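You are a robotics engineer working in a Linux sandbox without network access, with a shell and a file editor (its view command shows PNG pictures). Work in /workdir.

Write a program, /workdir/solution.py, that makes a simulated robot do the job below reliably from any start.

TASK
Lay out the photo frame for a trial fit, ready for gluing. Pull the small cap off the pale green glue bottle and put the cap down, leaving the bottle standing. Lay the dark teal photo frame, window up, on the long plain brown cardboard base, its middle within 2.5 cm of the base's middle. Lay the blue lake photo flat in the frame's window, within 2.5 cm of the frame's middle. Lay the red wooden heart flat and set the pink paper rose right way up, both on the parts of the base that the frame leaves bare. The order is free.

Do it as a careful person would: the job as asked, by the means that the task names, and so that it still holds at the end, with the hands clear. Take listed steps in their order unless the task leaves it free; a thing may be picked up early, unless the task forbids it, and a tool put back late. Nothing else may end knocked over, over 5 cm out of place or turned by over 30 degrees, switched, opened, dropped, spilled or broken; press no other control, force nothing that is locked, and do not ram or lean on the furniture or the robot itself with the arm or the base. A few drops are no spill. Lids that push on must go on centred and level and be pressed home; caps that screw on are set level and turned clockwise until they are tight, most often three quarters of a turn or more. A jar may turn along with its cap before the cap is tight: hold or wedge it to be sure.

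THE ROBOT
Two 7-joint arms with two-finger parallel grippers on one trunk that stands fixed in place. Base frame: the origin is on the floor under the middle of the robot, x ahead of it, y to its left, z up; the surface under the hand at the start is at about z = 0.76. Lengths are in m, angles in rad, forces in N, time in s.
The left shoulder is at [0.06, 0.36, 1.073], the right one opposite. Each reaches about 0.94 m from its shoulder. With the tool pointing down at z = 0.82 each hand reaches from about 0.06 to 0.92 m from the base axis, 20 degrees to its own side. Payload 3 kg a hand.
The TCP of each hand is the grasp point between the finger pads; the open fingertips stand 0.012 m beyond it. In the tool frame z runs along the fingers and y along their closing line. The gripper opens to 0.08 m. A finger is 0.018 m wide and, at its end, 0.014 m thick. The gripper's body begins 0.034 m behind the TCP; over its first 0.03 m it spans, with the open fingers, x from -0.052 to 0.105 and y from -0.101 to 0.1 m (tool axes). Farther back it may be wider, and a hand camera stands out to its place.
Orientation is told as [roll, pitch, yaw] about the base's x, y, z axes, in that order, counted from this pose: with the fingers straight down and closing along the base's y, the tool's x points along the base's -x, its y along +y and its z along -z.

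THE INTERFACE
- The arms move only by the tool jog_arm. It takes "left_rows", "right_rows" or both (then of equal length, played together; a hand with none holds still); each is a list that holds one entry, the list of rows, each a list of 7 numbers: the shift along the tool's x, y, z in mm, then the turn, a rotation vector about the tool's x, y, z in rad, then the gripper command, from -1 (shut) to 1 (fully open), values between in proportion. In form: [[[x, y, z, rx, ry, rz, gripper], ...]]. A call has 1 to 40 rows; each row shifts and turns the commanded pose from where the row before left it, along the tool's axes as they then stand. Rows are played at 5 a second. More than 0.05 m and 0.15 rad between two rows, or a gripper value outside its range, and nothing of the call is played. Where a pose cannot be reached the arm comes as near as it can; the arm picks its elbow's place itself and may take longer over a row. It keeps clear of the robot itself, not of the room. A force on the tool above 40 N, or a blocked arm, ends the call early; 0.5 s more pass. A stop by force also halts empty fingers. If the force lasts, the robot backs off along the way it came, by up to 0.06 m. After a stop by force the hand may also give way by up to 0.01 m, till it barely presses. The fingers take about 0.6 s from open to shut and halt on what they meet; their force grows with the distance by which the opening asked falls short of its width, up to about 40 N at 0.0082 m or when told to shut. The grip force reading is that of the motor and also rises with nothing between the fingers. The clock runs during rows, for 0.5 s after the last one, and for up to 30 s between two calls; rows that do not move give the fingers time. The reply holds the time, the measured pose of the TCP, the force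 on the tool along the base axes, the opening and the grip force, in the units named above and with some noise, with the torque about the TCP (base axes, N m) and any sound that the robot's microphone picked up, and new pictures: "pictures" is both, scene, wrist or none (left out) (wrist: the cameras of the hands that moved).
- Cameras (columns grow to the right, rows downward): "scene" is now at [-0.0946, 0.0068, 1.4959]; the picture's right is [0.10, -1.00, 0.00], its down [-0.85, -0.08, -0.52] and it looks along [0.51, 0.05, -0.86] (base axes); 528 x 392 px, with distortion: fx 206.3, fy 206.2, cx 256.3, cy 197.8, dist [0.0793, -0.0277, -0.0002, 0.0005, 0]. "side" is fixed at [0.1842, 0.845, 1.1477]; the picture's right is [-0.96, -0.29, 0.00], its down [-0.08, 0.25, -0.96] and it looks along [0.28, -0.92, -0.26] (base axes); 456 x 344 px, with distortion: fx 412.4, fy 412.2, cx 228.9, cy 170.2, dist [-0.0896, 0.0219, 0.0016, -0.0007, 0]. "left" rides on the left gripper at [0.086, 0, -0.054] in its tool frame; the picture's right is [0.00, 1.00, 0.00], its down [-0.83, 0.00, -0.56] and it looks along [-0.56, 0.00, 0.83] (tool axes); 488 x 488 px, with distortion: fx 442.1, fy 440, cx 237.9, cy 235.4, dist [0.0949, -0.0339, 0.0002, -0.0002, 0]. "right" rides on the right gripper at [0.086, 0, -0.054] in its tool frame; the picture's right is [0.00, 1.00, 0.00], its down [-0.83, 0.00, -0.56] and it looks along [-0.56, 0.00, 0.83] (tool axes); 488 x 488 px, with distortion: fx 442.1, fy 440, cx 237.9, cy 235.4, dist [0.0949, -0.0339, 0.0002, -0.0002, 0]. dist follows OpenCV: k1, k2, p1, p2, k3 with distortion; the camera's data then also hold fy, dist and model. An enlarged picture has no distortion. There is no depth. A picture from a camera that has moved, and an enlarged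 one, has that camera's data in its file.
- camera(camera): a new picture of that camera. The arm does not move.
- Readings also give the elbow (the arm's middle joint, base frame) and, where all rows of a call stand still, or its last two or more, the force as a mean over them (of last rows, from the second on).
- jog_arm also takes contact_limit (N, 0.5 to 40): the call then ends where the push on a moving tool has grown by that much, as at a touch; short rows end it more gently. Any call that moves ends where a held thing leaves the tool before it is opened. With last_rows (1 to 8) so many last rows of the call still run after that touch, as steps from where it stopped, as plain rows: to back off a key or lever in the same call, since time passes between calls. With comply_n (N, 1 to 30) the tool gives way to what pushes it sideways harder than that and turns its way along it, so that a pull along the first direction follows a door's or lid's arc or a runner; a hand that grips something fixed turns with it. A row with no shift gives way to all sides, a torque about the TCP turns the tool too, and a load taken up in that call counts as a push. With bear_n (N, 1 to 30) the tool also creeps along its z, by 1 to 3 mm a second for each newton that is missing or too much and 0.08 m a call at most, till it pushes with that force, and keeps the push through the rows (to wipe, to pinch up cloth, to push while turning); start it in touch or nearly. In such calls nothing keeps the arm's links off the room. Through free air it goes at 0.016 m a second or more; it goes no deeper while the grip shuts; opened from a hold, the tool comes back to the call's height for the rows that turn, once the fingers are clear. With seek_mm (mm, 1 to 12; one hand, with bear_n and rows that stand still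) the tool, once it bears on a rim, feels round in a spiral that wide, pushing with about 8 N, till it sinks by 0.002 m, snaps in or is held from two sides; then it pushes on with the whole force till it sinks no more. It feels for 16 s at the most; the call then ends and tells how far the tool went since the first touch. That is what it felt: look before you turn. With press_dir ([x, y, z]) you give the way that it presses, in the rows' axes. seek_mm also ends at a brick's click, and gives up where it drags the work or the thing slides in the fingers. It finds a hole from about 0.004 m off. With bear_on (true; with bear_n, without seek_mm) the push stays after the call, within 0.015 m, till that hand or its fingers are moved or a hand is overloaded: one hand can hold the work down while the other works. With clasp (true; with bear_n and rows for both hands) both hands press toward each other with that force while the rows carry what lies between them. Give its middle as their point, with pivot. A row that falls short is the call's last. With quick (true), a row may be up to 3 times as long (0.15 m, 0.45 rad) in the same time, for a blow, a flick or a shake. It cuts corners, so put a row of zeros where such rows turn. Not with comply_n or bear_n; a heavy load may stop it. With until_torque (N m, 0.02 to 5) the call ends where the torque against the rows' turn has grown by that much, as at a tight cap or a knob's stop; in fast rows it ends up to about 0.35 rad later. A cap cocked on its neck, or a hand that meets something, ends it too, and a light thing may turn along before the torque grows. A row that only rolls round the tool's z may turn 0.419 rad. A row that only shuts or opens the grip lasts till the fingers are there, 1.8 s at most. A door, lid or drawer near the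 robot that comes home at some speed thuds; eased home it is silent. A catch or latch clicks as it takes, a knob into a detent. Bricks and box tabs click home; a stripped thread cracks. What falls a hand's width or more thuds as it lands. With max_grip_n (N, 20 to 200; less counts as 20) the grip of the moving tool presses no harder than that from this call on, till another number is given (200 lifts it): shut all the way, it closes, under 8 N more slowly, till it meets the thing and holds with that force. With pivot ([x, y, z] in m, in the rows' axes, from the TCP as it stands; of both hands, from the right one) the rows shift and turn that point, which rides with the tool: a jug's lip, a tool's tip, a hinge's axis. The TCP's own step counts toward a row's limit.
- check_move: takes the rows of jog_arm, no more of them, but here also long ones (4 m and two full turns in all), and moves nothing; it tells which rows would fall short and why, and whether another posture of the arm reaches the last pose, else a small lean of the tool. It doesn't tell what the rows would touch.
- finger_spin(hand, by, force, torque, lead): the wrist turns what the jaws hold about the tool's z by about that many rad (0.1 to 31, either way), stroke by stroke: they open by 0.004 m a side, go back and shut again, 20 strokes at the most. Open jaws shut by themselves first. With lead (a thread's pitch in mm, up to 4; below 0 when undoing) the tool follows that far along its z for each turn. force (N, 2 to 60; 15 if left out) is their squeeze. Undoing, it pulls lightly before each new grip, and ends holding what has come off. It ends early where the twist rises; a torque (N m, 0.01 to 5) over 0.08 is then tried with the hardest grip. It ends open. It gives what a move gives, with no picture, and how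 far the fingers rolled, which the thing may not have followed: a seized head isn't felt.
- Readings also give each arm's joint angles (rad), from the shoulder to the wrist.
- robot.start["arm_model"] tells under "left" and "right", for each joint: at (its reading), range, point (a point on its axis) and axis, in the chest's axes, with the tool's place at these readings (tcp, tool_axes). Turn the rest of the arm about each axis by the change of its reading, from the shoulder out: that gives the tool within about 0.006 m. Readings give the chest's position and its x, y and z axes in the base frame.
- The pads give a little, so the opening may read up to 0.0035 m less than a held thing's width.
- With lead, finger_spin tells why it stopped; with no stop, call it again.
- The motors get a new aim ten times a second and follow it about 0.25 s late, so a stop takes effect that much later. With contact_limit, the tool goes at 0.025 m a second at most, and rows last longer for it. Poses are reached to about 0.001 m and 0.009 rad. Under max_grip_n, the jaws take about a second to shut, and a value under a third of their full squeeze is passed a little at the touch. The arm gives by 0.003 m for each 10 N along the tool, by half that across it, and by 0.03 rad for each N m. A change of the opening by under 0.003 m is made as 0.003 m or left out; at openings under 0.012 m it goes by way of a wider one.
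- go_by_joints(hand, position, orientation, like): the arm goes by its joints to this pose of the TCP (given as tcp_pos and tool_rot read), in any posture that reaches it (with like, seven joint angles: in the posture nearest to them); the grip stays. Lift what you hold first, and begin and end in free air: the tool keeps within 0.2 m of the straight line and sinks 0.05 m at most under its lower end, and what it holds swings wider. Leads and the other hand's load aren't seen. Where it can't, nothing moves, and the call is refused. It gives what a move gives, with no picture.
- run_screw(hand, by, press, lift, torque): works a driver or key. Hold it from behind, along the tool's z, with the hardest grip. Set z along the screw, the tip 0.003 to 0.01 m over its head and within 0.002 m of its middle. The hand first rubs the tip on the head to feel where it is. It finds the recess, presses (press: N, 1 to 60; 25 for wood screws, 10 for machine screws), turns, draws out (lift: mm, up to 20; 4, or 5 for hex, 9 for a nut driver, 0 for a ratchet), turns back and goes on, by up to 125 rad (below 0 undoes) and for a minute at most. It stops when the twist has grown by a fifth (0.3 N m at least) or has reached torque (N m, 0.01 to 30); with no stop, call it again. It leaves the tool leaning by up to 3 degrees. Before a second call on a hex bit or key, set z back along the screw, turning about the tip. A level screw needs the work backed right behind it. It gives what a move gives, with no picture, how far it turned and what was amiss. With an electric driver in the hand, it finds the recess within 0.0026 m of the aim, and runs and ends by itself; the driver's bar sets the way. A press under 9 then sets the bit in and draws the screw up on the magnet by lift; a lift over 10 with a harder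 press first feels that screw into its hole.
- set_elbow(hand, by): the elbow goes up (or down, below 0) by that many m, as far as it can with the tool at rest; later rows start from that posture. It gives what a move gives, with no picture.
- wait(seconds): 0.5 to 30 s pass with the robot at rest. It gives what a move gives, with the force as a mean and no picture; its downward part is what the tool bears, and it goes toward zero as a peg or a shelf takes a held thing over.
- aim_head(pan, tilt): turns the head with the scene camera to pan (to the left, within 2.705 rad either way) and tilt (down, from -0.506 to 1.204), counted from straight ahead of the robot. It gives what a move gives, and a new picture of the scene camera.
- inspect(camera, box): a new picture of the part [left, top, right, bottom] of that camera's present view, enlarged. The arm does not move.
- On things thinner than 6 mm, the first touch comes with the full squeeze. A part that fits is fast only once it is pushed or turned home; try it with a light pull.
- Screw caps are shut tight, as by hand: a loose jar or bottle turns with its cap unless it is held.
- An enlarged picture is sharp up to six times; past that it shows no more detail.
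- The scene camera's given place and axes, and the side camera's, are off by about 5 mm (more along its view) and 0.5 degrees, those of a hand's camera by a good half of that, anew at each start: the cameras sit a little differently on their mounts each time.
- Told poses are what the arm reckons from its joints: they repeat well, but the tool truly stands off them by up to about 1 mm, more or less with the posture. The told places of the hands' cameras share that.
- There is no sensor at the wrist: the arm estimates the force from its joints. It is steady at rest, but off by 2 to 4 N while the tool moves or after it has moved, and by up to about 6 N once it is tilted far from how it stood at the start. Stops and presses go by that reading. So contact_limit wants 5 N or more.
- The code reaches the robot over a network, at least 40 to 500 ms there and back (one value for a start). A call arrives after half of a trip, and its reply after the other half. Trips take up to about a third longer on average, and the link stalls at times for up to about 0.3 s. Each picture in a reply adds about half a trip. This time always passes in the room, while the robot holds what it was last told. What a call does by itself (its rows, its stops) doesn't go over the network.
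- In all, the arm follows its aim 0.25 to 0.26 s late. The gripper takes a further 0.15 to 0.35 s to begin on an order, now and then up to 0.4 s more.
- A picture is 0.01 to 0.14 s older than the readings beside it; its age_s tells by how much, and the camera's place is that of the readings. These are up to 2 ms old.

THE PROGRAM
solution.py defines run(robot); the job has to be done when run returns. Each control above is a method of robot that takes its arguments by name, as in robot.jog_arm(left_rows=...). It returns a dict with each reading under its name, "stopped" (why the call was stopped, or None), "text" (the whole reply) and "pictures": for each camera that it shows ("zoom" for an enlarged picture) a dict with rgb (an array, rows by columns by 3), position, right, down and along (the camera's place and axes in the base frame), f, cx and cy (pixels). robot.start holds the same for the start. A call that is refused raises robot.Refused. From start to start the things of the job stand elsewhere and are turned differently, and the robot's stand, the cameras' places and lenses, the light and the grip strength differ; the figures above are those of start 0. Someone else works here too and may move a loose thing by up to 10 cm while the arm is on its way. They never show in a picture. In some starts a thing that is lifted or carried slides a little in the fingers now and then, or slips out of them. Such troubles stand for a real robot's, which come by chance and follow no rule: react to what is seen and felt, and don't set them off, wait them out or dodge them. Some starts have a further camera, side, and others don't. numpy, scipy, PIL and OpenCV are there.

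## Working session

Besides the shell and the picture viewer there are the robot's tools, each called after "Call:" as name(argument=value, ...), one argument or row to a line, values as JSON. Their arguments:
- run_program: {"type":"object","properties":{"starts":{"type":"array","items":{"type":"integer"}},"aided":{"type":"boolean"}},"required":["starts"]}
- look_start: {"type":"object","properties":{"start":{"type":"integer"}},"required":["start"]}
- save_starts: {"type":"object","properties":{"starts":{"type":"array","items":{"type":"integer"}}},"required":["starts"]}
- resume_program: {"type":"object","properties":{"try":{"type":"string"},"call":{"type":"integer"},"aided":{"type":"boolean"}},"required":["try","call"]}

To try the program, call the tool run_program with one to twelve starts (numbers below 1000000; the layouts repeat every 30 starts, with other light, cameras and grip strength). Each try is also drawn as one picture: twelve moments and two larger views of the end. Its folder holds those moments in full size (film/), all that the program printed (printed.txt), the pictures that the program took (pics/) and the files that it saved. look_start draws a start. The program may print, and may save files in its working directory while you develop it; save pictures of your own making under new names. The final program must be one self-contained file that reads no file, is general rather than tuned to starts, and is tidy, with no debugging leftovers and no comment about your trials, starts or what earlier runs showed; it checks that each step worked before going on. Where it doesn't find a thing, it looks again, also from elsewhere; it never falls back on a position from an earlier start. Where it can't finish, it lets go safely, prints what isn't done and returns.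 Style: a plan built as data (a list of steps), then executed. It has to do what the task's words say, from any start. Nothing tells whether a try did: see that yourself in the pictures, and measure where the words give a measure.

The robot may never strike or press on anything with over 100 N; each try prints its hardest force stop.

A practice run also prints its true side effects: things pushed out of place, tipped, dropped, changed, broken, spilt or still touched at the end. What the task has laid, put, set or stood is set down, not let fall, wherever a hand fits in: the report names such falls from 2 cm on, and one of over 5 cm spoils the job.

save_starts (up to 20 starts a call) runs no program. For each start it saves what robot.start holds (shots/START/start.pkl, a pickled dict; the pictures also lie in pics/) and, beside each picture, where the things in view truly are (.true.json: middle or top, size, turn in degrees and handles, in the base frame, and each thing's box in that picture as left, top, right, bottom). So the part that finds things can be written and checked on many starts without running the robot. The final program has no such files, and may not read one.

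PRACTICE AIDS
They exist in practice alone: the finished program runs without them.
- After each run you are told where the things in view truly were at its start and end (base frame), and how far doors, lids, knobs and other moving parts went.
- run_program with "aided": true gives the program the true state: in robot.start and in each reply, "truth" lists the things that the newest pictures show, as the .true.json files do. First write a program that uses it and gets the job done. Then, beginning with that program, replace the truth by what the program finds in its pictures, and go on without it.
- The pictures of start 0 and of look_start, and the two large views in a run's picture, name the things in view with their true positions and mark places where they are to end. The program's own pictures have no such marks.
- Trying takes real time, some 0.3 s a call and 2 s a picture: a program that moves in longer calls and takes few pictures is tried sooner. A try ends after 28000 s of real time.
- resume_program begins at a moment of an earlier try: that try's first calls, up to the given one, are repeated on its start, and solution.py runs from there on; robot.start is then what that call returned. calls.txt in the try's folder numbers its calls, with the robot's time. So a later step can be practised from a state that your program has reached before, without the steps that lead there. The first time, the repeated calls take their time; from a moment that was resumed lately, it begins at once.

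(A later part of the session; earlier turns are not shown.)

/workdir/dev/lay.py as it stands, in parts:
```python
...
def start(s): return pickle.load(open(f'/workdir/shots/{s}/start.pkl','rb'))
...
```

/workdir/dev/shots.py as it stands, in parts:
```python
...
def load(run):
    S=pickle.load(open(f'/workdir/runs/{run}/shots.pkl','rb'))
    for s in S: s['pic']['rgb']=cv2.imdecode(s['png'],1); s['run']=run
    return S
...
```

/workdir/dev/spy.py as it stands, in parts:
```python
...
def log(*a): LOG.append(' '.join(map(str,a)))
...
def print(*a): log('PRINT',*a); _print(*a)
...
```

Call:
save_starts(
  starts=[500,501,502,503,504,505,506,507,508,509,510,511,512,513,514,515,516,517,518,519],
)

```text
shots/500: start.pkl, pics/000_scene.true.json, pics/000_right.true.json, pics/000_left.true.json, pics/000_side.true.json
shots/501: start.pkl, pics/000_scene.true.json, pics/000_right.true.json, pics/000_left.true.json, pics/000_side.true.json
shots/502: start.pkl, pics/000_scene.true.json, pics/000_right.true.json, pics/000_left.true.json, pics/000_side.true.json
shots/503: start.pkl, pics/000_scene.true.json, pics/000_right.true.json, pics/000_left.true.json, pics/000_side.true.json
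shots/504: start.pkl, pics/000_scene.true.json, pics/000_right.true.json, pics/000_left.true.json, pics/000_side.true.json
shots/505: start.pkl, pics/000_scene.true.json, pics/000_right.true.json, pics/000_left.true.json, pics/000_side.true.json
shots/506: start.pkl, pics/000_scene.true.json, pics/000_right.true.json, pics/000_left.true.json, pics/000_side.true.json
shots/507: start.pkl, pics/000_scene.true.json, pics/000_right.true.json, pics/000_left.true.json, pics/000_side.true.json
shots/508: start.pkl, pics/000_scene.true.json, pics/000_right.true.json, pics/000_left.true.json, pics/000_side.true.json
shots/509: start.pkl, pics/000_scene.true.json, pics/000_right.true.json, pics/000_left.true.json, pics/000_side.true.json
shots/510: start.pkl, pics/000_scene.true.json, pics/000_right.true.json, pics/000_left.true.json, pics/000_side.true.json
shots/511: start.pkl, pics/000_scene.true.json, pics/000_right.true.json, pics/000_left.true.json, pics/000_side.true.json
shots/512: start.pkl, pics/000_scene.true.json, pics/000_right.true.json, pics/000_left.true.json, pics/000_side.true.json
shots/513: start.pkl, pics/000_scene.true.json, pics/000_right.true.json, pics/000_left.true.json, pics/000_side.true.json
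shots/514: start.pkl, pics/000_scene.true.json, pics/000_right.true.json, pics/000_left.true.json, pics/000_side.true.json
shots/515: start.pkl, pics/000_scene.true.json, pics/000_right.true.json, pics/000_left.true.json, pics/000_side.true.json
shots/516: start.pkl, pics/000_scene.true.json, pics/000_right.true.json, pics/000_left.true.json, pics/000_side.true.json
shots/517: start.pkl, pics/000_scene.true.json, pics/000_right.true.json, pics/000_left.true.json, pics/000_side.true.json
shots/518: start.pkl, pics/000_scene.true.json, pics/000_right.true.json, pics/000_left.true.json, pics/000_side.true.json
shots/519: start.pkl, pics/000_scene.true.json, pics/000_right.true.json, pics/000_left.true.json, pics/000_side.true.json
```

```bash
ls /workdir/shots | wc -l
```

```text
60
```

```bash
cd /workdir && cat > dev/screen.py <<'E'
import pickle,sys,cv2,numpy as np
for s in range(int(sys.argv[1]),int(sys.argv[2])):
    P=pickle.load(open(f'/workdir/shots/{s}/start.pkl','rb'))['pictures']; o=f'{s} L{s%30:2}'
    for c in('scene','left','right'):
        im=P[c]['rgb'].astype(np.float32); im=im[:350] if c!='scene' else im[80:230,100:430]
        b=cv2.blur(im,(7,7)); g=b[...,1]; m=g>np.percentile(g,65); w=np.median(b[m],0)
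        noise=np.median(np.abs(im-b)[...,1][m])/w[1]*100
        e=np.hypot(cv2.Sobel(im[...,1],cv2.CV_32F,1,0),cv2.Sobel(im[...,1],cv2.CV_32F,0,1)); e2=cv2.GaussianBlur(im[...,1],(0,0),2); e2=np.hypot(cv2.Sobel(e2,cv2.CV_32F,1,0),cv2.Sobel(e2,cv2.CV_32F,0,1))
        o+=f' | {c[0]} {w[1]:3.0f} {np.log(w[0]/w[1]):5.2f} {np.log(w[2]/w[1]):5.2f} n{noise:.1f} s{np.percentile(e,99.7)/np.percentile(e2,99.7):.1f}'
    print(o)
E
python dev/screen.py 500 520
```

```text
500 L20 | s 178  0.02 -0.10 n0.9 s2.9 | l 196  0.05 -0.09 n0.7 s2.1 | r 182  0.01 -0.14 n0.9 s2.6
501 L21 | s 197  0.00 -0.05 n0.9 s2.9 | l 195 -0.03 -0.05 n0.3 s1.9 | r 184  0.05 -0.07 n0.4 s2.1
502 L22 | s 215  0.03 -0.11 n0.7 s2.9 | l 243  0.04 -0.07 n0.6 s2.1 | r 220  0.00 -0.09 n0.6 s2.1
503 L23 | s 233  0.05 -0.09 n0.7 s2.7 | l 254  0.00 -0.06 n0.3 s2.1 | r 231  0.02 -0.10 n0.3 s2.0
504 L24 | s 183  0.06 -0.11 n1.4 s2.8 | l 234 -0.00 -0.06 n0.5 s1.9 | r 162  0.03 -0.12 n0.5 s2.6
505 L25 | s 193 -0.01 -0.08 n1.0 s2.9 | l 255  0.00 -0.07 n0.2 s2.0 | r 180  0.03 -0.09 n0.7 s2.7
506 L26 | s 225  0.00 -0.06 n0.7 s2.3 | l 214  0.04 -0.07 n0.5 s2.2 | r 186  0.02 -0.10 n1.0 s2.1
507 L27 | s 185  0.05 -0.11 n0.9 s2.9 | l 192  0.01 -0.05 n0.3 s2.2 | r 172  0.03 -0.02 n0.5 s2.4
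508 L28 | s 153  0.02 -0.10 n0.9 s2.9 | l 185  0.03 -0.07 n0.5 s2.4 | r 177  0.01 -0.06 n0.5 s2.0
509 L29 | s 204  0.10 -0.14 n0.5 s2.7 | l 229 -0.02 -0.06 n0.7 s1.8 | r 208  0.01 -0.08 n0.5 s1.8
510 L 0 | s 200 -0.01 -0.11 n0.7 s2.6 | l 199  0.01 -0.07 n0.7 s2.0 | r 186  0.02 -0.10 n0.8 s2.3
511 L 1 | s 194 -0.06 -0.09 n1.8 s2.3 | l 247 -0.02 -0.07 n0.2 s2.4 | r 221  0.01 -0.10 n0.3 s2.1
512 L 2 | s 183 -0.02 -0.03 n0.7 s2.4 | l 198  0.01 -0.06 n0.5 s2.5 | r 200 -0.01 -0.10 n0.4 s2.1
513 L 3 | s 172  0.07 -0.11 n0.6 s2.9 | l 208  0.01 -0.08 n0.7 s2.1 | r 149  0.03 -0.07 n0.7 s2.0
514 L 4 | s 182 -0.01 -0.05 n0.9 s2.9 | l 173  0.07 -0.13 n0.9 s2.5 | r 183 -0.03 -0.04 n0.5 s2.3
515 L 5 | s 176 -0.03 -0.05 n0.9 s2.4 | l 159  0.01 -0.05 n0.4 s2.1 | r 178  0.00 -0.03 n0.6 s2.7
516 L 6 | s 159  0.00 -0.10 n1.3 s3.0 | l 184  0.02 -0.07 n0.8 s2.2 | r 181  0.02 -0.07 n0.3 s2.1
517 L 7 | s 165  0.02 -0.13 n0.9 s2.8 | l 194  0.07 -0.13 n0.3 s2.3 | r 190  0.03 -0.11 n0.4 s1.8
518 L 8 | s 178  0.05 -0.10 n1.0 s2.6 | l 207  0.04 -0.02 n0.5 s2.1 | r 181  0.03 -0.05 n0.7 s3.1
519 L 9 | s 226  0.09 -0.13 n0.9 s2.7 | l 237  0.05 -0.08 n0.3 s2.4 | r 186  0.03 -0.06 n0.3 s1.7
```

```bash
cd /workdir && sh dev/mka.sh && tail -3 solution.py && cat dev/mka.sh
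```

```text
    except Exception: print(traceback.format_exc())
    finally:
        open('log.txt','w').write('\n'.join(LOG)+'\n'); pickle.dump(SHOTS,open('shots.pkl','wb'))
cd /workdir; cat src/[a-g]_*.py > final.py; cat final.py dev/spy.py "$@" > solution.py; python3 -c "import solution"
```

Call:
run_program(
  starts=[404,502,503,505,511,519,509,504,513,514,517,508],
)

```text
start 404: the program ran to its end; ended at 343 s after 209 calls; force stops 0; side effects: none; picture: runs/047_start404/film.png
truly, at the start (base frame, m): glue bottle middle [0.644, 0.012, 0.824], turned -133.0 degrees; photo frame middle [0.482, -0.029, 0.765], turned -90.0 degrees; cardboard base top [0.594, -0.177, 0.77], turned 80.0 degrees; lake photo middle [0.7, -0.06, 0.761], its own corners [[0.648, -0.034, 0.76], [0.656, -0.098, 0.76], [0.752, -0.086, 0.76], [0.744, -0.022, 0.76]], 100% lying open; wooden heart middle [0.69, -0.288, 0.762], turned -85.0 degrees; cardboard base middle [0.596, -0.178, 0.765], turned 84.0 degrees; rolled paper rose middle [0.443, -0.321, 0.766], turned 75.0 degrees; glue bottle cap middle [0.644, 0.012, 0.88], turned -133.0 degrees; cardboard dress cut-out middle [0.755, 0.235, 0.762], turned -85.0 degrees; cardboard strut middle [0.8, 0.31, 0.762], turned -102.0 degrees; poppies photo middle [0.675, 0.46, 0.762], its own corners [[0.632, 0.499, 0.76], [0.622, 0.436, 0.76], [0.718, 0.421, 0.76], [0.728, 0.484, 0.76]], 100% lying open
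truly, at the end (base frame, m): glue bottle middle [0.641, 0.011, 0.824], turned -132.0 degrees; photo frame middle [0.594, -0.175, 0.775], turned 168.0 degrees; cardboard base top [0.594, -0.178, 0.77], turned 80.0 degrees; lake photo middle [0.594, -0.178, 0.776], its own corners [[0.635, -0.137, 0.774], [0.573, -0.125, 0.774], [0.553, -0.219, 0.774], [0.616, -0.232, 0.774]], 100% lying open; wooden heart middle [0.678, -0.192, 0.772], turned -140.0 degrees; cardboard base middle [0.596, -0.178, 0.765], turned 84.0 degrees; rolled paper rose middle [0.508, -0.161, 0.776], turned 136.0 degrees; glue bottle cap middle [0.451, 0.267, 0.771], turned -161.0 degrees
truly, parts that move: printer power key slides from 0 (shut) to 2 (open) mm: -0 at the start, -0 to -0 on the way, -0 at the end
All done.

start 502: the program ran to its end; ended at 446 s after 271 calls; force stops 2, the hardest at 40 N; side effects: none; picture: runs/047_start502/film.png
truly, at the start (base frame, m): glue bottle middle [0.826, 0.146, 0.824], turned 121.0 degrees; photo frame middle [0.567, -0.024, 0.765], turned -90.0 degrees; cardboard base top [0.722, -0.263, 0.77], turned 34.0 degrees; lake photo middle [0.8, -0.06, 0.761], its own corners [[0.748, -0.034, 0.76], [0.756, -0.098, 0.76], [0.852, -0.086, 0.76], [0.844, -0.023, 0.76]], 100% lying open; wooden heart middle [0.897, -0.309, 0.762], turned 34.0 degrees; cardboard base middle [0.723, -0.265, 0.765], turned 38.0 degrees; rolled paper rose middle [0.605, -0.421, 0.766], turned -55.0 degrees; glue bottle cap middle [0.826, 0.146, 0.88], turned 121.0 degrees; cardboard dress cut-out middle [0.855, 0.235, 0.762], turned -85.0 degrees; cardboard strut middle [0.9, 0.31, 0.762], turned -102.0 degrees
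truly, at the end (base frame, m): glue bottle middle [0.83, 0.149, 0.824], turned 122.0 degrees; photo frame middle [0.725, -0.263, 0.775], turned -57.0 degrees; cardboard base top [0.722, -0.263, 0.77], turned 34.0 degrees; lake photo middle [0.728, -0.263, 0.776], its own corners [[0.67, -0.261, 0.774], [0.704, -0.315, 0.774], [0.786, -0.264, 0.774], [0.752, -0.21, 0.774]], 100% lying open; wooden heart middle [0.774, -0.338, 0.772], turned -25.0 degrees; cardboard base middle [0.723, -0.265, 0.765], turned 38.0 degrees; rolled paper rose middle [0.676, -0.19, 0.776], turned -118.0 degrees
truly, parts that move: printer power key slides from 0 (shut) to 2 (open) mm: -0 at the start, -0 to -0 on the way, -0 at the end
Trying to set the rose right way up on the base: the rose is not in the fingers (opening 0.0000 m).
Trying to set the rose right way up on the base: the fingers caught on something at the rose.
Trying to set the rose right way up on the base: the fingers caught on something at the rose.
All done.

start 503: the program ran to its end; ended at 467 s after 256 calls; force stops 0; side effects: none; picture: runs/047_start503/film.png
truly, at the start (base frame, m): glue bottle middle [0.724, 0.253, 0.824], turned 30.0 degrees; photo frame middle [0.319, -0.048, 0.765], turned -90.0 degrees; cardboard base top [0.48, -0.11, 0.77], turned -4.0 degrees; lake photo middle [0.6, 0.04, 0.761], its own corners [[0.548, 0.066, 0.76], [0.556, 0.002, 0.76], [0.652, 0.014, 0.76], [0.644, 0.078, 0.76]], 100% lying open; wooden heart middle [0.647, -0.19, 0.762], turned 0.0 degrees; cardboard base middle [0.479, -0.112, 0.765], turned 0.0 degrees; rolled paper rose middle [0.398, -0.316, 0.766], turned -124.0 degrees; glue bottle cap middle [0.724, 0.253, 0.88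], turned 30.0 degrees; cardboard dress cut-out middle [0.655, 0.335, 0.762], turned -85.0 degrees; masking tape roll middle [0.78, -0.15, 0.769], turned -90.0 degrees; cardboard strut middle [0.7, 0.41, 0.762], turned -102.0 degrees; green paper sheet middle [0.65, -0.468, 0.762], its own corners [[0.541, -0.323, 0.761], [0.549, -0.618, 0.77], [0.759, -0.611, 0.774], [0.751, -0.317, 0.761]], 100% lying open
truly, at the end (base frame, m): glue bottle middle [0.722, 0.255, 0.824], turned 26.0 degrees; photo frame middle [0.484, -0.108, 0.775], turned -96.0 degrees; cardboard base top [0.48, -0.11, 0.77], turned -4.0 degrees; lake photo middle [0.487, -0.108, 0.776], its own corners [[0.442, -0.072, 0.774], [0.436, -0.135, 0.774], [0.532, -0.145, 0.774], [0.538, -0.081, 0.774]], 100% lying open; wooden heart middle [0.485, -0.025, 0.772], turned -48.0 degrees; cardboard base middle [0.479, -0.112, 0.765], turned 0.0 degrees; rolled paper rose middle [0.475, -0.195, 0.776], turned 147.0 degrees; glue bottle cap middle [0.448, 0.27, 0.771], turned -21.0 degrees; poppies photo middle [0.575, 0.56, 0.762], its own corners [[0.532, 0.599, 0.76], [0.522, 0.536, 0.76], [0.618, 0.521, 0.76], [0.628, 0.584, 0.76]], 100% lying open
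truly, parts that move: printer power key slides from 0 (shut) to 2 (open) mm: -0 at the start, -0 to -0 on the way, -0 at the end; printer print key slides from 0 (shut) to 2 (open) mm: -0 at the start, -0 to -0 on the way, -0 at the end
Trying to lay the frame on the base: the right hand did not get there: stopped in row 5 (right hand): the held thing left the tool; the commanded pose is now the measured one.
Trying to set the rose right way up on the base: the rose is not in the fingers (opening 0.0000 m).
Trying to stand the bottle back in its place: the bottle has shifted in the fingers.
All done.

start 505: the program ran to its end; ended at 290 s after 171 calls; force stops 0; side effects: none; picture: runs/047_start505/film.png
truly, at the start (base frame, m): glue bottle middle [0.635, 0.326, 0.824], turned -74.0 degrees; photo frame middle [0.535, 0.048, 0.765], turned -90.0 degrees; cardboard base top [0.58, -0.21, 0.77], turned -4.0 degrees; lake photo middle [0.7, -0.06, 0.761], its own corners [[0.648, -0.034, 0.76], [0.656, -0.098, 0.76], [0.752, -0.086, 0.76], [0.744, -0.023, 0.76]], 100% lying open; wooden heart middle [0.7, -0.246, 0.762], turned -7.0 degrees; cardboard base middle [0.579, -0.212, 0.765], turned 0.0 degrees; rolled paper rose middle [0.423, -0.299, 0.766], turned -114.0 degrees; glue bottle cap middle [0.635, 0.326, 0.88], turned -74.0 degrees; cardboard dress cut-out middle [0.755, 0.235, 0.762], turned -85.0 degrees; cardboard strut middle [0.8, 0.31, 0.762], turned -102.0 degrees; poppies photo middle [0.675, 0.46, 0.762], its own corners [[0.632, 0.499, 0.76], [0.622, 0.436, 0.76], [0.718, 0.421, 0.76], [0.728, 0.484, 0.76]], 100% lying open; masking tape roll middle [0.88, -0.25, 0.769], turned -90.0 degrees; marked backing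 board middle [0.81, 0.435, 0.762], turned -4.0 degrees; glue brush middle [0.916, 0.343, 0.765], turned -86.0 degrees
truly, at the end (base frame, m): glue bottle middle [0.635, 0.327, 0.824], turned -74.0 degrees; photo frame middle [0.581, -0.211, 0.775], turned -97.0 degrees; cardboard base top [0.58, -0.21, 0.77], turned -4.0 degrees; lake photo middle [0.583, -0.212, 0.776], its own corners [[0.538, -0.175, 0.774], [0.532, -0.239, 0.774], [0.628, -0.248, 0.774], [0.634, -0.185, 0.774]], 100% lying open; wooden heart middle [0.586, -0.125, 0.772], turned -58.0 degrees; cardboard base middle [0.579, -0.212, 0.765], turned 0.0 degrees; rolled paper rose middle [0.574, -0.296, 0.776], turned -172.0 degrees; glue bottle cap middle [0.452, 0.268, 0.771], turned -131.0 degrees
All done.

start 511: the program ran to its end; ended at 367 s after 235 calls; force stops 1, the hardest at 40 N; side effects: none; picture: runs/047_start511/film.png
truly, at the start (base frame, m): glue bottle middle [0.726, 0.083, 0.824], turned 149.0 degrees; photo frame middle [0.363, -0.037, 0.765], turned -90.0 degrees; cardboard base top [0.503, -0.298, 0.77], turned 174.0 degrees; lake photo middle [0.6, -0.06, 0.761], its own corners [[0.548, -0.034, 0.76], [0.556, -0.098, 0.76], [0.652, -0.086, 0.76], [0.644, -0.022, 0.76]], 100% lying open; wooden heart middle [0.678, -0.354, 0.762], turned -167.0 degrees; cardboard base middle [0.504, -0.296, 0.765], turned 177.0 degrees; rolled paper rose middle [0.412, -0.364, 0.766], turned 61.0 degrees; glue bottle cap middle [0.726, 0.083, 0.88], turned 149.0 degrees; cardboard dress cut-out middle [0.655, 0.235, 0.762], turned -85.0 degrees; cardboard strut middle [0.7, 0.31, 0.762], turned -102.0 degrees; glue brush middle [0.816, 0.343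, 0.765], turned -86.0 degrees; glue pot lid middle [0.915, 0.2, 0.807], turned -90.0 degrees; marked backing board middle [0.71, 0.435, 0.762], turned -4.0 degrees; poppies photo middle [0.575, 0.46, 0.762], its own corners [[0.532, 0.499, 0.76], [0.522, 0.436, 0.76], [0.618, 0.421, 0.76], [0.628, 0.484, 0.76]], 100% lying open; glue pot middle [0.915, 0.2, 0.785], turned -90.0 degrees; paint brush middle [0.854, 0.373, 0.765], turned -93.0 degrees
truly, at the end (base frame, m): glue bottle middle [0.726, 0.084, 0.824], turned 150.0 degrees; photo frame middle [0.504, -0.297, 0.775], turned -98.0 degrees; cardboard base top [0.503, -0.298, 0.77], turned 174.0 degrees; lake photo middle [0.507, -0.299, 0.776], its own corners [[0.463, -0.262, 0.774], [0.455, -0.325, 0.774], [0.551, -0.337, 0.774], [0.559, -0.274, 0.774]], 100% lying open; wooden heart middle [0.51, -0.206, 0.772], turned 144.0 degrees; cardboard base middle [0.504, -0.296, 0.765], turned 177.0 degrees; rolled paper rose middle [0.494, -0.381, 0.776], turned 62.0 degrees; poppies photo middle [0.575, 0.46, 0.762], its own corners [[0.532, 0.499, 0.76], [0.522, 0.436, 0.76], [0.618, 0.421, 0.76], [0.628, 0.484, 0.76]], 100% lying open; glue bottle cap middle [0.453, 0.273, 0.771], turned 112.0 degrees
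truly, parts that move: printer power key slides from 0 (shut) to 2 (open) mm: -0 at the start, -0 to -0 on the way, -0 at the end; printer print key slides from 0 (shut) to 2 (open) mm: -0 at the start, -0 to -0 on the way, -0 at the end
Trying to lay the frame on the base: the frame is not in the fingers (opening 0.0000 m).
All done.

start 519: the program ran to its end; ended at 345 s after 244 calls; force stops 0; side effects: none; picture: runs/047_start519/film.png
truly, at the start (base frame, m): glue bottle middle [0.801, 0.102, 0.824], turned 27.0 degrees; photo frame middle [0.608, -0.005, 0.765], turned -90.0 degrees; cardboard base top [0.63, -0.21, 0.77], turned -4.0 degrees; lake photo middle [0.75, -0.06, 0.761], its own corners [[0.698, -0.034, 0.76], [0.706, -0.098, 0.76], [0.802, -0.086, 0.76], [0.794, -0.023, 0.76]], 100% lying open; wooden heart middle [0.775, -0.251, 0.762], turned 133.0 degrees; cardboard base middle [0.629, -0.212, 0.765], turned 0.0 degrees; rolled paper rose middle [0.516, -0.382, 0.766], turned -10.0 degrees; glue bottle cap middle [0.801, 0.102, 0.88], turned 27.0 degrees; cardboard dress cut-out middle [0.805, 0.235, 0.762], turned -85.0 degrees; cardboard strut middle [0.85, 0.31, 0.762], turned -102.0 degrees; poppies photo middle [0.725, 0.46, 0.762], its own corners [[0.682, 0.499, 0.76], [0.672, 0.436, 0.76], [0.768, 0.421, 0.76], [0.778, 0.484, 0.76]], 100% lying open
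truly, at the end (base frame, m): glue bottle middle [0.8, 0.102, 0.824], turned 28.0 degrees; photo frame middle [0.631, -0.21, 0.775], turned -96.0 degrees; cardboard base top [0.63, -0.21, 0.77], turned -4.0 degrees; lake photo middle [0.634, -0.211, 0.775], its own corners [[0.588, -0.174, 0.774], [0.582, -0.238, 0.774], [0.679, -0.247, 0.774], [0.685, -0.184, 0.774]], 100% lying open; wooden heart middle [0.637, -0.125, 0.772], turned 133.0 degrees; cardboard base middle [0.629, -0.212, 0.765], turned 0.0 degrees; rolled paper rose middle [0.621, -0.296, 0.776], turned -12.0 degrees; glue bottle cap middle [0.452, 0.265, 0.771], turned -17.0 degrees
truly, parts that move: printer power key slides from 0 (shut) to 2 (open) mm: -0 at the start, -0 to -0 on the way, -0 at the end
Trying to lay the heart flat on the base: the heart is not in the fingers (opening 0.0000 m).
All done.

start 509: the program ran to its end; ended at 351 s after 217 calls; force stops 0; side effects: none; picture: runs/047_start509/film.png
truly, at the start (base frame, m): glue bottle middle [0.786, 0.192, 0.824], turned 24.0 degrees; photo frame middle [0.353, 0.098, 0.765], turned -90.0 degrees; cardboard base top [0.48, -0.11, 0.77], turned -4.0 degrees; lake photo middle [0.6, 0.04, 0.761], its own corners [[0.548, 0.066, 0.76], [0.556, 0.002, 0.76], [0.652, 0.014, 0.76], [0.644, 0.078, 0.76]], 100% lying open; wooden heart middle [0.63, -0.232, 0.762], turned 37.0 degrees; cardboard base middle [0.479, -0.112, 0.765], turned 0.0 degrees; cardboard dress cut-out middle [0.655, 0.335, 0.762], turned -85.0 degrees; glue bottle cap middle [0.786, 0.192, 0.88], turned 24.0 degrees; masking tape roll middle [0.78, -0.15, 0.769], turned -90.0 degrees; cardboard strut middle [0.7, 0.41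, 0.762], turned -102.0 degrees; poppies photo middle [0.575, 0.56, 0.762], its own corners [[0.532, 0.599, 0.76], [0.522, 0.536, 0.76], [0.618, 0.521, 0.76], [0.628, 0.584, 0.76]], 100% lying open; green paper sheet middle [0.65, -0.468, 0.762], its own corners [[0.541, -0.323, 0.761], [0.549, -0.618, 0.77], [0.759, -0.611, 0.774], [0.751, -0.317, 0.761]], 100% lying open; marked backing board middle [0.71, 0.535, 0.762], turned -4.0 degrees; glue brush middle [0.816, 0.443, 0.765], turned -86.0 degrees
truly, at the end (base frame, m): glue bottle middle [0.79, 0.196, 0.824], turned 22.0 degrees; photo frame middle [0.481, -0.108, 0.775], turned -95.0 degrees; cardboard base top [0.48, -0.11, 0.77], turned -4.0 degrees; lake photo middle [0.484, -0.109, 0.776], its own corners [[0.439, -0.072, 0.774], [0.432, -0.136, 0.774], [0.529, -0.146, 0.774], [0.536, -0.082, 0.774]], 100% lying open; wooden heart middle [0.486, -0.025, 0.772], turned 35.0 degrees; cardboard base middle [0.479, -0.112, 0.765], turned 0.0 degrees; rolled paper rose middle [0.474, -0.196, 0.776], turned -5.0 degrees; glue bottle cap middle [0.449, 0.264, 0.771], turned -25.0 degrees; poppies photo middle [0.575, 0.56, 0.762], its own corners [[0.532, 0.599, 0.76], [0.522, 0.536, 0.76], [0.618, 0.521, 0.76], [0.628, 0.584, 0.76]], 100% lying open; green paper sheet middle [0.65, -0.468, 0.762], its own corners [[0.541, -0.323, 0.761], [0.549, -0.618, 0.77], [0.759, -0.611, 0.774], [0.751, -0.317, 0.761]], 100% lying open
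truly, parts that move: printer power key slides from 0 (shut) to 2 (open) mm: -0 at the start, -0 to -0 on the way, -0 at the end; printer print key slides from 0 (shut) to 2 (open) mm: -0 at the start, -0 to -0 on the way, -0 at the end
All done.

start 504: the program ran to its end; ended at 414 s after 257 calls; force stops 0; side effects: none; picture: runs/047_start504/film.png
truly, at the start (base frame, m): glue bottle middle [0.793, 0.116, 0.824], turned -126.0 degrees; photo frame middle [0.346, -0.118, 0.765], turned -90.0 degrees; cardboard base top [0.603, -0.213, 0.77], turned 89.0 degrees; lake photo middle [0.65, -0.11, 0.761], its own corners [[0.598, -0.084, 0.76], [0.606, -0.148, 0.76], [0.702, -0.136, 0.76], [0.694, -0.073, 0.76]], 100% lying open; wooden heart middle [0.667, -0.411, 0.762], turned -22.0 degrees; cardboard base middle [0.605, -0.214, 0.765], turned 93.0 degrees; rolled paper rose middle [0.382, -0.275, 0.766], turned -122.0 degrees; glue bottle cap middle [0.793, 0.116, 0.88], turned -126.0 degrees; cardboard dress cut-out middle [0.705, 0.185, 0.762], turned -85.0 degrees; cardboard strut middle [0.75, 0.26, 0.762], turned -102.0 degrees; poppies photo middle [0.625, 0.41, 0.762], its own corners [[0.582, 0.449, 0.76], [0.572, 0.386, 0.76], [0.668, 0.371, 0.76], [0.678, 0.434, 0.76]], 100% lying open; marked backing board middle [0.76, 0.385, 0.762], turned -4.0 degrees; glue brush middle [0.866, 0.293, 0.765], turned -86.0 degrees
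truly, at the end (base frame, m): glue bottle middle [0.791, 0.115, 0.824], turned -128.0 degrees; photo frame middle [0.603, -0.212, 0.775], turned 177.0 degrees; cardboard base top [0.603, -0.213, 0.77], turned 89.0 degrees; lake photo middle [0.604, -0.216, 0.776], its own corners [[0.638, -0.169, 0.774], [0.574, -0.166, 0.774], [0.57, -0.263, 0.774], [0.633, -0.265, 0.774]], 100% lying open; wooden heart middle [0.688, -0.214, 0.772], turned 47.0 degrees; cardboard base middle [0.605, -0.214, 0.765], turned 93.0 degrees; rolled paper rose middle [0.519, -0.21, 0.776], turned 180.0 degrees; glue bottle cap middle [0.451, 0.274, 0.771], turned -169.0 degrees; poppies photo middle [0.625, 0.41, 0.762], its own corners [[0.582, 0.449, 0.76], [0.572, 0.386, 0.76], [0.668, 0.371, 0.76], [0.678, 0.434, 0.76]], 100% lying open
truly, parts that move: printer print key slides from 0 (shut) to 2 (open) mm: -0 at the start, -0 to -0 on the way, -0 at the end
All done.

start 513: the program ran to its end; ended at 334 s after 217 calls; force stops 0; side effects: none; picture: runs/047_start513/film.png
truly, at the start (base frame, m): glue bottle middle [0.661, 0.194, 0.824], turned -39.0 degrees; photo frame middle [0.508, -0.033, 0.765], turned -90.0 degrees; cardboard base top [0.63, -0.26, 0.77], turned -4.0 degrees; lake photo middle [0.75, -0.11, 0.761], its own corners [[0.698, -0.084, 0.76], [0.706, -0.148, 0.76], [0.802, -0.136, 0.76], [0.794, -0.073, 0.76]], 100% lying open; wooden heart middle [0.841, -0.278, 0.762], turned 83.0 degrees; cardboard base middle [0.629, -0.262, 0.765], turned 0.0 degrees; rolled paper rose middle [0.594, -0.463, 0.766], turned 120.0 degrees; glue bottle cap middle [0.661, 0.194, 0.88], turned -39.0 degrees; cardboard dress cut-out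 middle [0.805, 0.185, 0.762], turned -85.0 degrees; masking tape roll middle [0.93, -0.3, 0.769], turned -90.0 degrees; cardboard strut middle [0.85, 0.26, 0.762], turned -102.0 degrees; poppies photo middle [0.725, 0.41, 0.762], its own corners [[0.682, 0.449, 0.76], [0.672, 0.386, 0.76], [0.768, 0.371, 0.76], [0.778, 0.434, 0.76]], 100% lying open; green paper sheet middle [0.8, -0.618, 0.762], its own corners [[0.691, -0.473, 0.761], [0.699, -0.768, 0.77], [0.909, -0.762, 0.774], [0.901, -0.467, 0.761]], 100% lying open
truly, at the end (base frame, m): glue bottle middle [0.662, 0.195, 0.824], turned -39.0 degrees; photo frame middle [0.622, -0.261, 0.775], turned -98.0 degrees; cardboard base top [0.63, -0.26, 0.77], turned -4.0 degrees; lake photo middle [0.623, -0.263, 0.776], its own corners [[0.579, -0.225, 0.774], [0.571, -0.289, 0.774], [0.667, -0.3, 0.774], [0.675, -0.237, 0.774]], 100% lying open; wooden heart middle [0.637, -0.179, 0.772], turned 19.0 degrees; cardboard base middle [0.629, -0.262, 0.765], turned 0.0 degrees; rolled paper rose middle [0.62, -0.351, 0.776], turned 121.0 degrees; glue bottle cap middle [0.446, 0.269, 0.771], turned -83.0 degrees
Trying to lay the frame on the base: the right hand did not get there: stopped in row 11 (right hand): the held thing left the tool; the commanded pose is now the measured one.
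Trying to lay the frame on the base: the right hand did not get there: stopped in row 9 (right hand): the held thing left the tool; the commanded pose is now the measured one.
All done.

start 514: the program ran to its end; ended at 372 s after 213 calls; force stops 0; side effects: none; picture: runs/047_start514/film.png
truly, at the start (base frame, m): glue bottle middle [0.684, 0.081, 0.824], turned 171.0 degrees; photo frame middle [0.56, 0.103, 0.765], turned -90.0 degrees; cardboard base top [0.683, -0.184, 0.77], turned -146.0 degrees; lake photo middle [0.75, -0.01, 0.761], its own corners [[0.698, 0.016, 0.76], [0.706, -0.048, 0.76], [0.802, -0.036, 0.76], [0.794, 0.027, 0.76]], 100% lying open; wooden heart middle [0.872, -0.288, 0.762], turned -4.0 degrees; cardboard base middle [0.682, -0.182, 0.765], turned -142.0 degrees; rolled paper rose middle [0.517, -0.299, 0.766], turned -150.0 degrees; glue bottle cap middle [0.684, 0.081, 0.88], turned 171.0 degrees; cardboard dress cut-out middle [0.805, 0.285, 0.762], turned -85.0 degrees; cardboard strut middle [0.85, 0.36, 0.762], turned -102.0 degrees
truly, at the end (base frame, m): glue bottle middle [0.684, 0.08, 0.824], turned 171.0 degrees; photo frame middle [0.682, -0.184, 0.775], turned -58.0 degrees; cardboard base top [0.683, -0.184, 0.77], turned -146.0 degrees; lake photo middle [0.685, -0.183, 0.776], its own corners [[0.627, -0.183, 0.774], [0.662, -0.237, 0.774], [0.743, -0.184, 0.774], [0.709, -0.13, 0.774]], 100% lying open; wooden heart middle [0.73, -0.259, 0.772], turned -3.0 degrees; cardboard base middle [0.682, -0.182, 0.765], turned -142.0 degrees; rolled paper rose middle [0.635, -0.112, 0.776], turned -150.0 degrees; glue bottle cap middle [0.443, 0.266, 0.771], turned 135.0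 degrees
truly, parts that move: printer power key slides from 0 (shut) to 2 (open) mm: -0 at the start, -0 to -0 on the way, -0 at the end
All done.

start 517: the program ran to its end; ended at 307 s after 195 calls; force stops 0; side effects: none; picture: runs/047_start517/film.png
truly, at the start (base frame, m): glue bottle middle [0.712, 0.216, 0.824], turned -69.0 degrees; photo frame middle [0.509, -0.041, 0.765], turned -90.0 degrees; cardboard base top [0.689, -0.205, 0.77], turned 102.0 degrees; lake photo middle [0.8, -0.06, 0.761], its own corners [[0.748, -0.034, 0.76], [0.756, -0.098, 0.76], [0.852, -0.086, 0.76], [0.844, -0.022, 0.76]], 100% lying open; wooden heart middle [0.805, -0.368, 0.762], turned -102.0 degrees; cardboard base middle [0.691, -0.205, 0.765], turned 106.0 degrees; rolled paper rose middle [0.498, -0.252, 0.766], turned -163.0 degrees; glue bottle cap middle [0.712, 0.216, 0.88], turned -69.0 degrees; cardboard dress cut-out middle [0.855, 0.235, 0.762], turned -85.0 degrees; poppies photo middle [0.775, 0.46, 0.762], its own corners [[0.732, 0.499, 0.76], [0.722, 0.436, 0.76], [0.818, 0.421, 0.76], [0.828, 0.484, 0.76]], 100% lying open; cardboard strut middle [0.9, 0.31, 0.762], turned -102.0 degrees
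truly, at the end (base frame, m): glue bottle middle [0.713, 0.219, 0.824], turned -69.0 degrees; photo frame middle [0.689, -0.209, 0.775], turned -170.0 degrees; cardboard base top [0.689, -0.205, 0.77], turned 102.0 degrees; lake photo middle [0.69, -0.21, 0.776], its own corners [[0.712, -0.157, 0.774], [0.649, -0.169, 0.774], [0.667, -0.264, 0.774], [0.73, -0.252, 0.774]], 100% lying open; wooden heart middle [0.774, -0.189, 0.772], turned -49.0 degrees; cardboard base middle [0.691, -0.205, 0.765], turned 106.0 degrees; rolled paper rose middle [0.605, -0.223, 0.776], turned 137.0 degrees
truly, parts that move: printer power key slides from 0 (shut) to 2 (open) mm: -0 at the start, -0 to -0 on the way, -0 at the end
All done.

start 508: the program ran to its end; ended at 388 s after 243 calls; force stops 0; side effects: none; picture: runs/047_start508/film.png
truly, at the start (base frame, m): glue bottle middle [0.679, 0.364, 0.824], turned -120.0 degrees; photo frame middle [0.548, 0.079, 0.765], turned -90.0 degrees; cardboard base top [0.63, -0.16, 0.77], turned -4.0 degrees; lake photo middle [0.75, -0.01, 0.761], its own corners [[0.698, 0.016, 0.76], [0.706, -0.048, 0.76], [0.802, -0.036, 0.76], [0.794, 0.028, 0.76]], 100% lying open; wooden heart middle [0.769, -0.197, 0.762], turned -46.0 degrees; cardboard base middle [0.629, -0.162, 0.765], turned 0.0 degrees; rolled paper rose middle [0.539, -0.329, 0.766], turned -173.0 degrees; glue bottle cap middle [0.679, 0.364, 0.88], turned -120.0 degrees; masking tape roll middle [0.93, -0.2, 0.769], turned -90.0 degrees; poppies photo middle [0.725, 0.51, 0.762], its own corners [[0.682, 0.549, 0.76], [0.672, 0.486, 0.76], [0.768, 0.471, 0.76], [0.778, 0.534, 0.76]], 100% lying open
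truly, at the end (base frame, m): glue bottle middle [0.68, 0.365, 0.824], turned -119.0 degrees; photo frame middle [0.63, -0.16, 0.775], turned -96.0 degrees; cardboard base top [0.63, -0.16, 0.77], turned -4.0 degrees; lake photo middle [0.632, -0.161, 0.776], its own corners [[0.587, -0.124, 0.774], [0.581, -0.188, 0.774], [0.677, -0.198, 0.774], [0.684, -0.134, 0.774]], 100% lying open; wooden heart middle [0.636, -0.072, 0.772], turned -39.0 degrees; cardboard base middle [0.629, -0.162, 0.765], turned 0.0 degrees; rolled paper rose middle [0.622, -0.246, 0.776], turned -171.0 degrees; glue bottle cap middle [0.451, 0.267, 0.771], turned 162.0 degrees
truly, parts that move: printer power key slides from 0 (shut) to 2 (open) mm: -0 at the start, -0 to -0 on the way, -0 at the end
Trying to hold the bottle: the bottle has shifted in the fingers.
Trying to hold the bottle: the bottle has shifted in the fingers.
Trying to hold the bottle: the bottle has shifted in the fingers.
All done.
```

```bash
cd /workdir; for s in 502 503; do echo == $s; sed -n '/STEP set the rose/,/STEP take the right/p' runs/047_start$s/log.txt | cut -c1-210 | head -75; done; echo == 511; grep -B6 -A4 "40 N\|above" runs/047_start511/log.txt | cut -c1-250 | head -30
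```

```text
== 502
STEP set the rose right way up on the base 147
  148 t=264.6 jog r n=5 p=[0.6075, -0.3863, 0.8531] F=[1.6, 0.3, -0.4] op=0.0796 
 see 149 rose 0.72 [ 0.6063 -0.4198  0.76  ] 0.0 
  150 t=267.3 jog r n=6 p=[0.6152, -0.4316, 0.8608] F=[0.4, -0.2, -0.7] op=0.0796 
 see 151 rose 0.79 [ 0.606  -0.4207  0.76  ] 0.0 
  152 t=269.9 jog r n=5 p=[0.6054, -0.4214, 0.7975] F=[-0.1, -1.0, -1.3] op=0.0428 
  153 t=270.8 jog r n=1 p=[0.6053, -0.42, 0.7887] F=[-0.4, 0.0, -0.6] op=0.0428 
  154 t=274.7 jog r n=16 p=[0.607, -0.4217, 0.773] F=[-0.4, -1.0, -0.1] op=0.0428 
  155 t=277.9 jog r n=4 p=[0.607, -0.4218, 0.7731] F=[-0.3, -0.9, 0.0] op=0.0 
PRINT Trying to set the rose right way up on the base: the rose is not in the fingers (opening 0.0000 m).
  156 t=279.4 jog r n=4 p=[0.607, -0.4218, 0.7731] F=[-0.4, -1.0, 0.0] op=0.0 
  157 t=280.9 jog r n=2 p=[0.607, -0.4218, 0.7731] F=[-0.4, -1.0, 0.0] op=0.0201 
  158 t=284.7 jog r n=15 p=[0.6061, -0.4212, 0.9696] F=[-0.7, -0.2, -1.8] op=0.0201 
  159 t=287.9 jog r n=12 p=[0.5713, -0.4412, 0.8532] F=[-2.2, 0.2, 0.0] op=0.0799 
 see 160 rose 0.74 [ 0.6281 -0.3406  0.76  ] 0.0 
  161 t=289.9 jog r n=3 p=[0.5942, -0.361, 0.8538] F=[-0.7, -1.9, 0.0] op=0.0799 
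 see 162 rose 0.74 [ 0.6274 -0.3419  0.76  ] 0.0 
  163 t=292.6 jog r n=6 p=[0.6418, -0.3408, 0.8609] F=[-0.2, 0.1, -1.7] op=0.0799 
 see 164 rose 0.78 [ 0.6287 -0.3406  0.76  ] 0.0 
  165 t=295.0 jog r n=5 p=[0.6292, -0.3418, 0.7973] F=[0.3, 0.1, 0.0] op=0.0428 
  166 t=296.0 jog r n=1 p=[0.6284, -0.3402, 0.7895] F=[0.6, -0.3, 0.0] op=0.0428 
  167 t=300.1 jog r n=17 p=[0.6286, -0.34, 0.7725] F=[-0.2, 0.2, 0.7] op=0.0428 
  168 t=301.6 jog r n=4 p=[0.6284, -0.3397, 0.7724] F=[0.7, 0.0, 0.1] op=0.0252 stopped in row 1 (right hand): the force on the tool passed its limit at 40 N (the readings are from after the stop); the commande
PRINT Trying to set the rose right way up on the base: the fingers caught on something at the rose.
  169 t=303.6 jog r n=4 p=[0.6284, -0.3397, 0.7724] F=[1.3, 0.1, -0.5] op=0.0235 
  170 t=305.1 jog r n=11 p=[0.6284, -0.3398, 0.7724] F=[0.4, 0.2, -0.5] op=0.0235 stopped in row 4 (right hand): the force on the tool changed by as much as was asked; the commanded pose now lies on the row's l
  171 t=306.1 jog r n=1 p=[0.6283, -0.3398, 0.7756] F=[0.6, -0.3, -1.6] op=0.0235 
  172 t=308.0 jog r n=14 p=[0.6286, -0.3395, 0.7724] F=[0.7, -1.1, -0.5] op=0.0235 stopped in row 6 (right hand): the force on the tool changed by as much as was asked; the commanded pose now lies on the row's 
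  173 t=308.9 jog r n=1 p=[0.6286, -0.3394, 0.7736] F=[-0.6, -0.6, -1.8] op=0.0235 
  174 t=310.5 jog r n=2 p=[0.6286, -0.3394, 0.7736] F=[-0.5, -0.6, -1.8] op=0.0435 
  175 t=314.3 jog r n=15 p=[0.6286, -0.34, 0.9697] F=[0.4, -0.2, -0.4] op=0.0435 
  176 t=318.3 jog r n=16 p=[0.6488, -0.3053, 0.8539] F=[1.8, 0.1, 0.7] op=0.0799 
 see 177 rose 0.72 [ 0.6293 -0.3384  0.76  ] 0.0 
  178 t=320.8 jog r n=5 p=[0.622, -0.3516, 0.8612] F=[0.8, -0.2, 0.3] op=0.0799 
 see 179 rose 0.79 [ 0.6289 -0.339   0.76  ] 0.0 
  180 t=323.2 jog r n=5 p=[0.6284, -0.3381, 0.7978] F=[0.8, 0.8, 0.1] op=0.0428 
  181 t=324.2 jog r n=1 p=[0.629, -0.3399, 0.7892] F=[-0.3, -0.8, -1.3] op=0.0428 
  182 t=328.3 jog r n=17 p=[0.6288, -0.3393, 0.7724] F=[-0.5, 1.0, 2.0] op=0.0428 
  183 t=329.5 jog r n=4 p=[0.6287, -0.3394, 0.7724] F=[0.8, 0.6, 0.0] op=0.0371 stopped in row 1 (right hand): the force on the tool passed its limit at 40 N (the readings are from after the stop); the commande
PRINT Trying to set the rose right way up on the base: the fingers caught on something at the rose.
  184 t=331.7 jog r n=4 p=[0.6287, -0.3394, 0.7724] F=[1.1, 0.4, -0.3] op=0.0231 
  185 t=333.2 jog r n=11 p=[0.6288, -0.3393, 0.7724] F=[1.3, -0.1, 0.4] op=0.0231 stopped in row 4 (right hand): the force on the tool changed by as much as was asked; the commanded pose now lies on the row's l
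  186 t=334.4 jog r n=2 p=[0.6289, -0.3394, 0.7753] F=[0.8, -0.6, -0.6] op=0.0231 
  187 t=336.3 jog r n=13 p=[0.629, -0.3392, 0.7727] F=[0.5, 1.2, 0.0] op=0.0231 stopped in row 6 (right hand): the force on the tool changed by as much as was asked; the commanded pose now lies on the row's lin
  188 t=337.2 jog r n=1 p=[0.6289, -0.3393, 0.7737] F=[0.7, 1.3, -0.7] op=0.0231 
  189 t=338.6 jog r n=2 p=[0.6289, -0.3392, 0.7737] F=[0.6, 1.4, -0.7] op=0.0432 
  190 t=342.4 jog r n=15 p=[0.6284, -0.3397, 0.9703] F=[0.3, 1.4, -2.0] op=0.0432 
  191 t=347.0 jog r n=19 p=[0.6293, -0.3793, 0.8529] F=[-1.5, -2.1, -0.1] op=0.0799 
 see 192 rose 0.71 [ 0.6298 -0.3405  0.76  ] 0.0 
  193 t=350.8 jog r n=12 p=[0.615, -0.3405, 0.8608] F=[1.0, -1.0, -0.4] op=0.0799 
 see 194 rose 0.81 [ 0.6293 -0.3389  0.76  ] 0.0 
  195 t=353.2 jog r n=5 p=[0.629, -0.3384, 0.7986] F=[0.7, -1.1, -1.3] op=0.0428 
  196 t=354.1 jog r n=1 p=[0.6291, -0.3388, 0.7886] F=[0.2, -0.9, -0.3] op=0.0428 
  197 t=358.1 jog r n=16 p=[0.6295, -0.3395, 0.7729] F=[0.8, -0.6, 0.8] op=0.0428 
  198 t=360.6 jog r n=4 p=[0.6296, -0.3392, 0.7727] F=[1.4, -0.1, -0.5] op=0.0235 
  199 t=364.2 jog r n=14 p=[0.6769, -0.1908, 0.8021] F=[-0.2, 0.3, 1.0] op=0.0235 
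  200 t=368.1 jog r n=16 p=[0.6774, -0.1911, 0.7832] F=[0.5, 0.0, -0.4] op=0.0235 
  201 t=369.6 jog r n=2 p=[0.6774, -0.1911, 0.7832] F=[0.5, 0.1, -0.3] op=0.0394 
  202 t=371.1 jog r n=4 p=[0.6775, -0.191, 0.8328] F=[0.1, -1.3, -0.4] op=0.0394 
  203 t=372.9 jog r n=5 p=[0.6664, -0.1621, 1.0091] F=[0.8, -0.5, -2.1] op=0.0796 
 see 204 frame 0.62 [ 0.725  -0.2633  0.77  ] 33.1 
 see 204 base 0.63 [ 0.7226 -0.2632  0.76  ] 122.2 
 see 204 heart 0.94 [ 0.7756 -0.3374  0.77  ] 66.0 
 see 204 rose 0.80 [ 0.6775 -0.1906  0.77  ] 0.0 
  205 t=376.6 jog r n=6 p=[0.6775, -0.2313, 0.8633] F=[0.5, -1.0, -1.5] op=0.0796 
 see 206 rose 0.75 [ 0.6771 -0.1919  0.77  ] 0.0 
STEP take the right hand clear 206
== 503
STEP set the rose right way up on the base 156
  157 t=305.5 jog r n=8 p=[0.4332, -0.338, 0.8523] F=[1.2, 1.1, 1.3] op=0.08 
 see 158 rose 0.71 [ 0.3989 -0.3156  0.76  ] 0.0 
  159 t=307.7 jog r n=3 p=[0.4336, -0.337, 0.9708] F=[-0.8, 0.3, 1.5] op=0.08 
  160 t=313.6 go_ r n=0 p=[0.3995, -0.3314, 0.9704] F=[-0.1, 0.6, 0.5] op=0.08 
  161 t=315.2 jog r n=4 p=[0.3972, -0.3304, 0.86] F=[0.1, 0.5, 0.3] op=0.08 
 see 162 rose 0.79 [ 0.3968 -0.3154  0.76  ] 0.0 
  163 t=317.7 jog r n=5 p=[0.3979, -0.3146, 0.7985] F=[-0.8, -0.1, 3.2] op=0.0429 
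  164 t=318.8 jog r n=1 p=[0.3966, -0.3156, 0.7895] F=[-1.2, 0.0, 1.3] op=0.0429 
  165 t=323.1 jog r n=17 p=[0.3971, -0.3155, 0.7726] F=[-1.4, 1.0, 3.4] op=0.0429 
  166 t=326.2 jog r n=4 p=[0.3974, -0.3154, 0.7726] F=[-1.6, 0.3, 5.2] op=0.0 
PRINT Trying to set the rose right way up on the base: the rose is not in the fingers (opening 0.0000 m).
  167 t=327.9 jog r n=4 p=[0.3974, -0.3154, 0.7726] F=[-1.7, 0.2, 5.3] op=0.0 
  168 t=329.4 jog r n=2 p=[0.3964, -0.3154, 0.7723] F=[-0.4, 0.0, 2.5] op=0.0199 
  169 t=333.2 jog r n=15 p=[0.396, -0.3158, 0.97] F=[-1.5, 1.2, 1.3] op=0.0199 
  170 t=335.9 jog r n=9 p=[0.432, -0.2956, 0.8526] F=[0.7, 0.9, 0.5] op=0.08 
 see 171 rose 0.73 [ 0.3369 -0.2953  0.76  ] 0.0 
  172 t=337.8 jog r n=2 p=[0.3716, -0.2754, 0.8536] F=[1.4, 1.9, 0.3] op=0.08 
 see 173 rose 0.71 [ 0.3365 -0.2949  0.76  ] 0.0 
  174 t=340.1 jog r n=3 p=[0.3727, -0.2751, 0.9702] F=[0.2, 1.6, 0.3] op=0.08 
  175 t=348.9 jog r n=19 p=[0.3489, -0.3029, 0.861] F=[-1.4, -0.7, 2.6] op=0.08 
 see 176 rose 0.77 [ 0.3366 -0.2968  0.76  ] 0.0 
  177 t=351.7 jog r n=5 p=[0.3378, -0.2971, 0.7996] F=[-0.8, 0.9, 1.7] op=0.0429 
  178 t=352.8 jog r n=1 p=[0.3371, -0.2977, 0.7901] F=[0.1, -1.5, 2.0] op=0.0429 
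  179 t=356.8 jog r n=16 p=[0.3374, -0.2971, 0.7751] F=[-0.6, -1.4, 2.4] op=0.0429 
  180 t=359.4 jog r n=4 p=[0.3374, -0.2973, 0.7752] F=[-0.7, -1.3, 2.4] op=0.0234 
  181 t=363.0 jog r n=14 p=[0.4756, -0.1935, 0.8048] F=[0.1, 0.3, 2.4] op=0.0234 
  182 t=367.2 jog r n=17 p=[0.4752, -0.1949, 0.7853] F=[-0.1, 0.7, 1.6] op=0.0234 
  183 t=368.7 jog r n=2 p=[0.4752, -0.1949, 0.7853] F=[-0.1, 0.8, 1.6] op=0.0393 
  184 t=370.4 jog r n=4 p=[0.4749, -0.1953, 0.8353] F=[0.4, -0.4, 1.2] op=0.0393 
  185 t=372.8 jog r n=8 p=[0.5836, -0.1679, 1.0092] F=[-2.0, -1.8, 1.8] op=0.0794 
 see 186 frame 0.60 [ 0.4836 -0.1055  0.77  ] -5.4 
 see 186 base 0.63 [ 0.4789 -0.1076  0.76  ] 85.3 
 see 186 heart 0.90 [ 0.4851 -0.0201  0.77  ] 42.0 
 see 186 rose 0.81 [ 0.4754 -0.1924  0.77  ] 0.0 
  187 t=377.9 jog r n=16 p=[0.5096, -0.1718, 0.8629] F=[1.5, 0.6, 2.0] op=0.0794 
 see 188 rose 0.75 [ 0.4742 -0.1927  0.77  ] 0.0 
STEP take the right hand clear 188
== 511
 see 85 base 0.90 [ 0.5027 -0.2959  0.76  ] 83.0 
 see 85 rose 0.86 [ 0.4136 -0.3619  0.76  ] 0.0 
  86 t=111.5 jog r n=7 p=[0.4283, -0.3629, 0.8613] F=[0.3, 0.2, -0.9] op=0.0801 
 see 87 rose 0.78 [ 0.4111 -0.3628  0.76  ] 0.0 
  88 t=113.7 jog r n=5 p=[0.4104, -0.3625, 0.797] F=[2.1, -0.1, -0.1] op=0.0429 
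  89 t=114.6 jog r n=1 p=[0.412, -0.3628, 0.7898] F=[1.2, 0.3, 0.0] op=0.0429 
  90 t=118.9 jog r n=17 p=[0.4103, -0.3631, 0.7722] F=[0.5, 0.0, -0.3] op=0.0429 stopped in row 17 (right hand): the force on the tool passed its limit at 40 N (the readings are from after the stop); the commanded pose is now the measured one
  91 t=119.8 jog r n=1 p=[0.4103, -0.3634, 0.7735] F=[0.6, 0.2, -0.6] op=0.0429 
  92 t=122.1 jog r n=4 p=[0.4103, -0.3634, 0.7734] F=[0.6, 0.3, -0.5] op=0.0231 
  93 t=124.4 jog r n=8 p=[0.492, -0.3808, 0.8026] F=[1.8, 0.3, -1.3] op=0.0231 
  94 t=128.5 jog r n=17 p=[0.4921, -0.3811, 0.7838] F=[1.4, 0.3, -1.0] op=0.0231 
```

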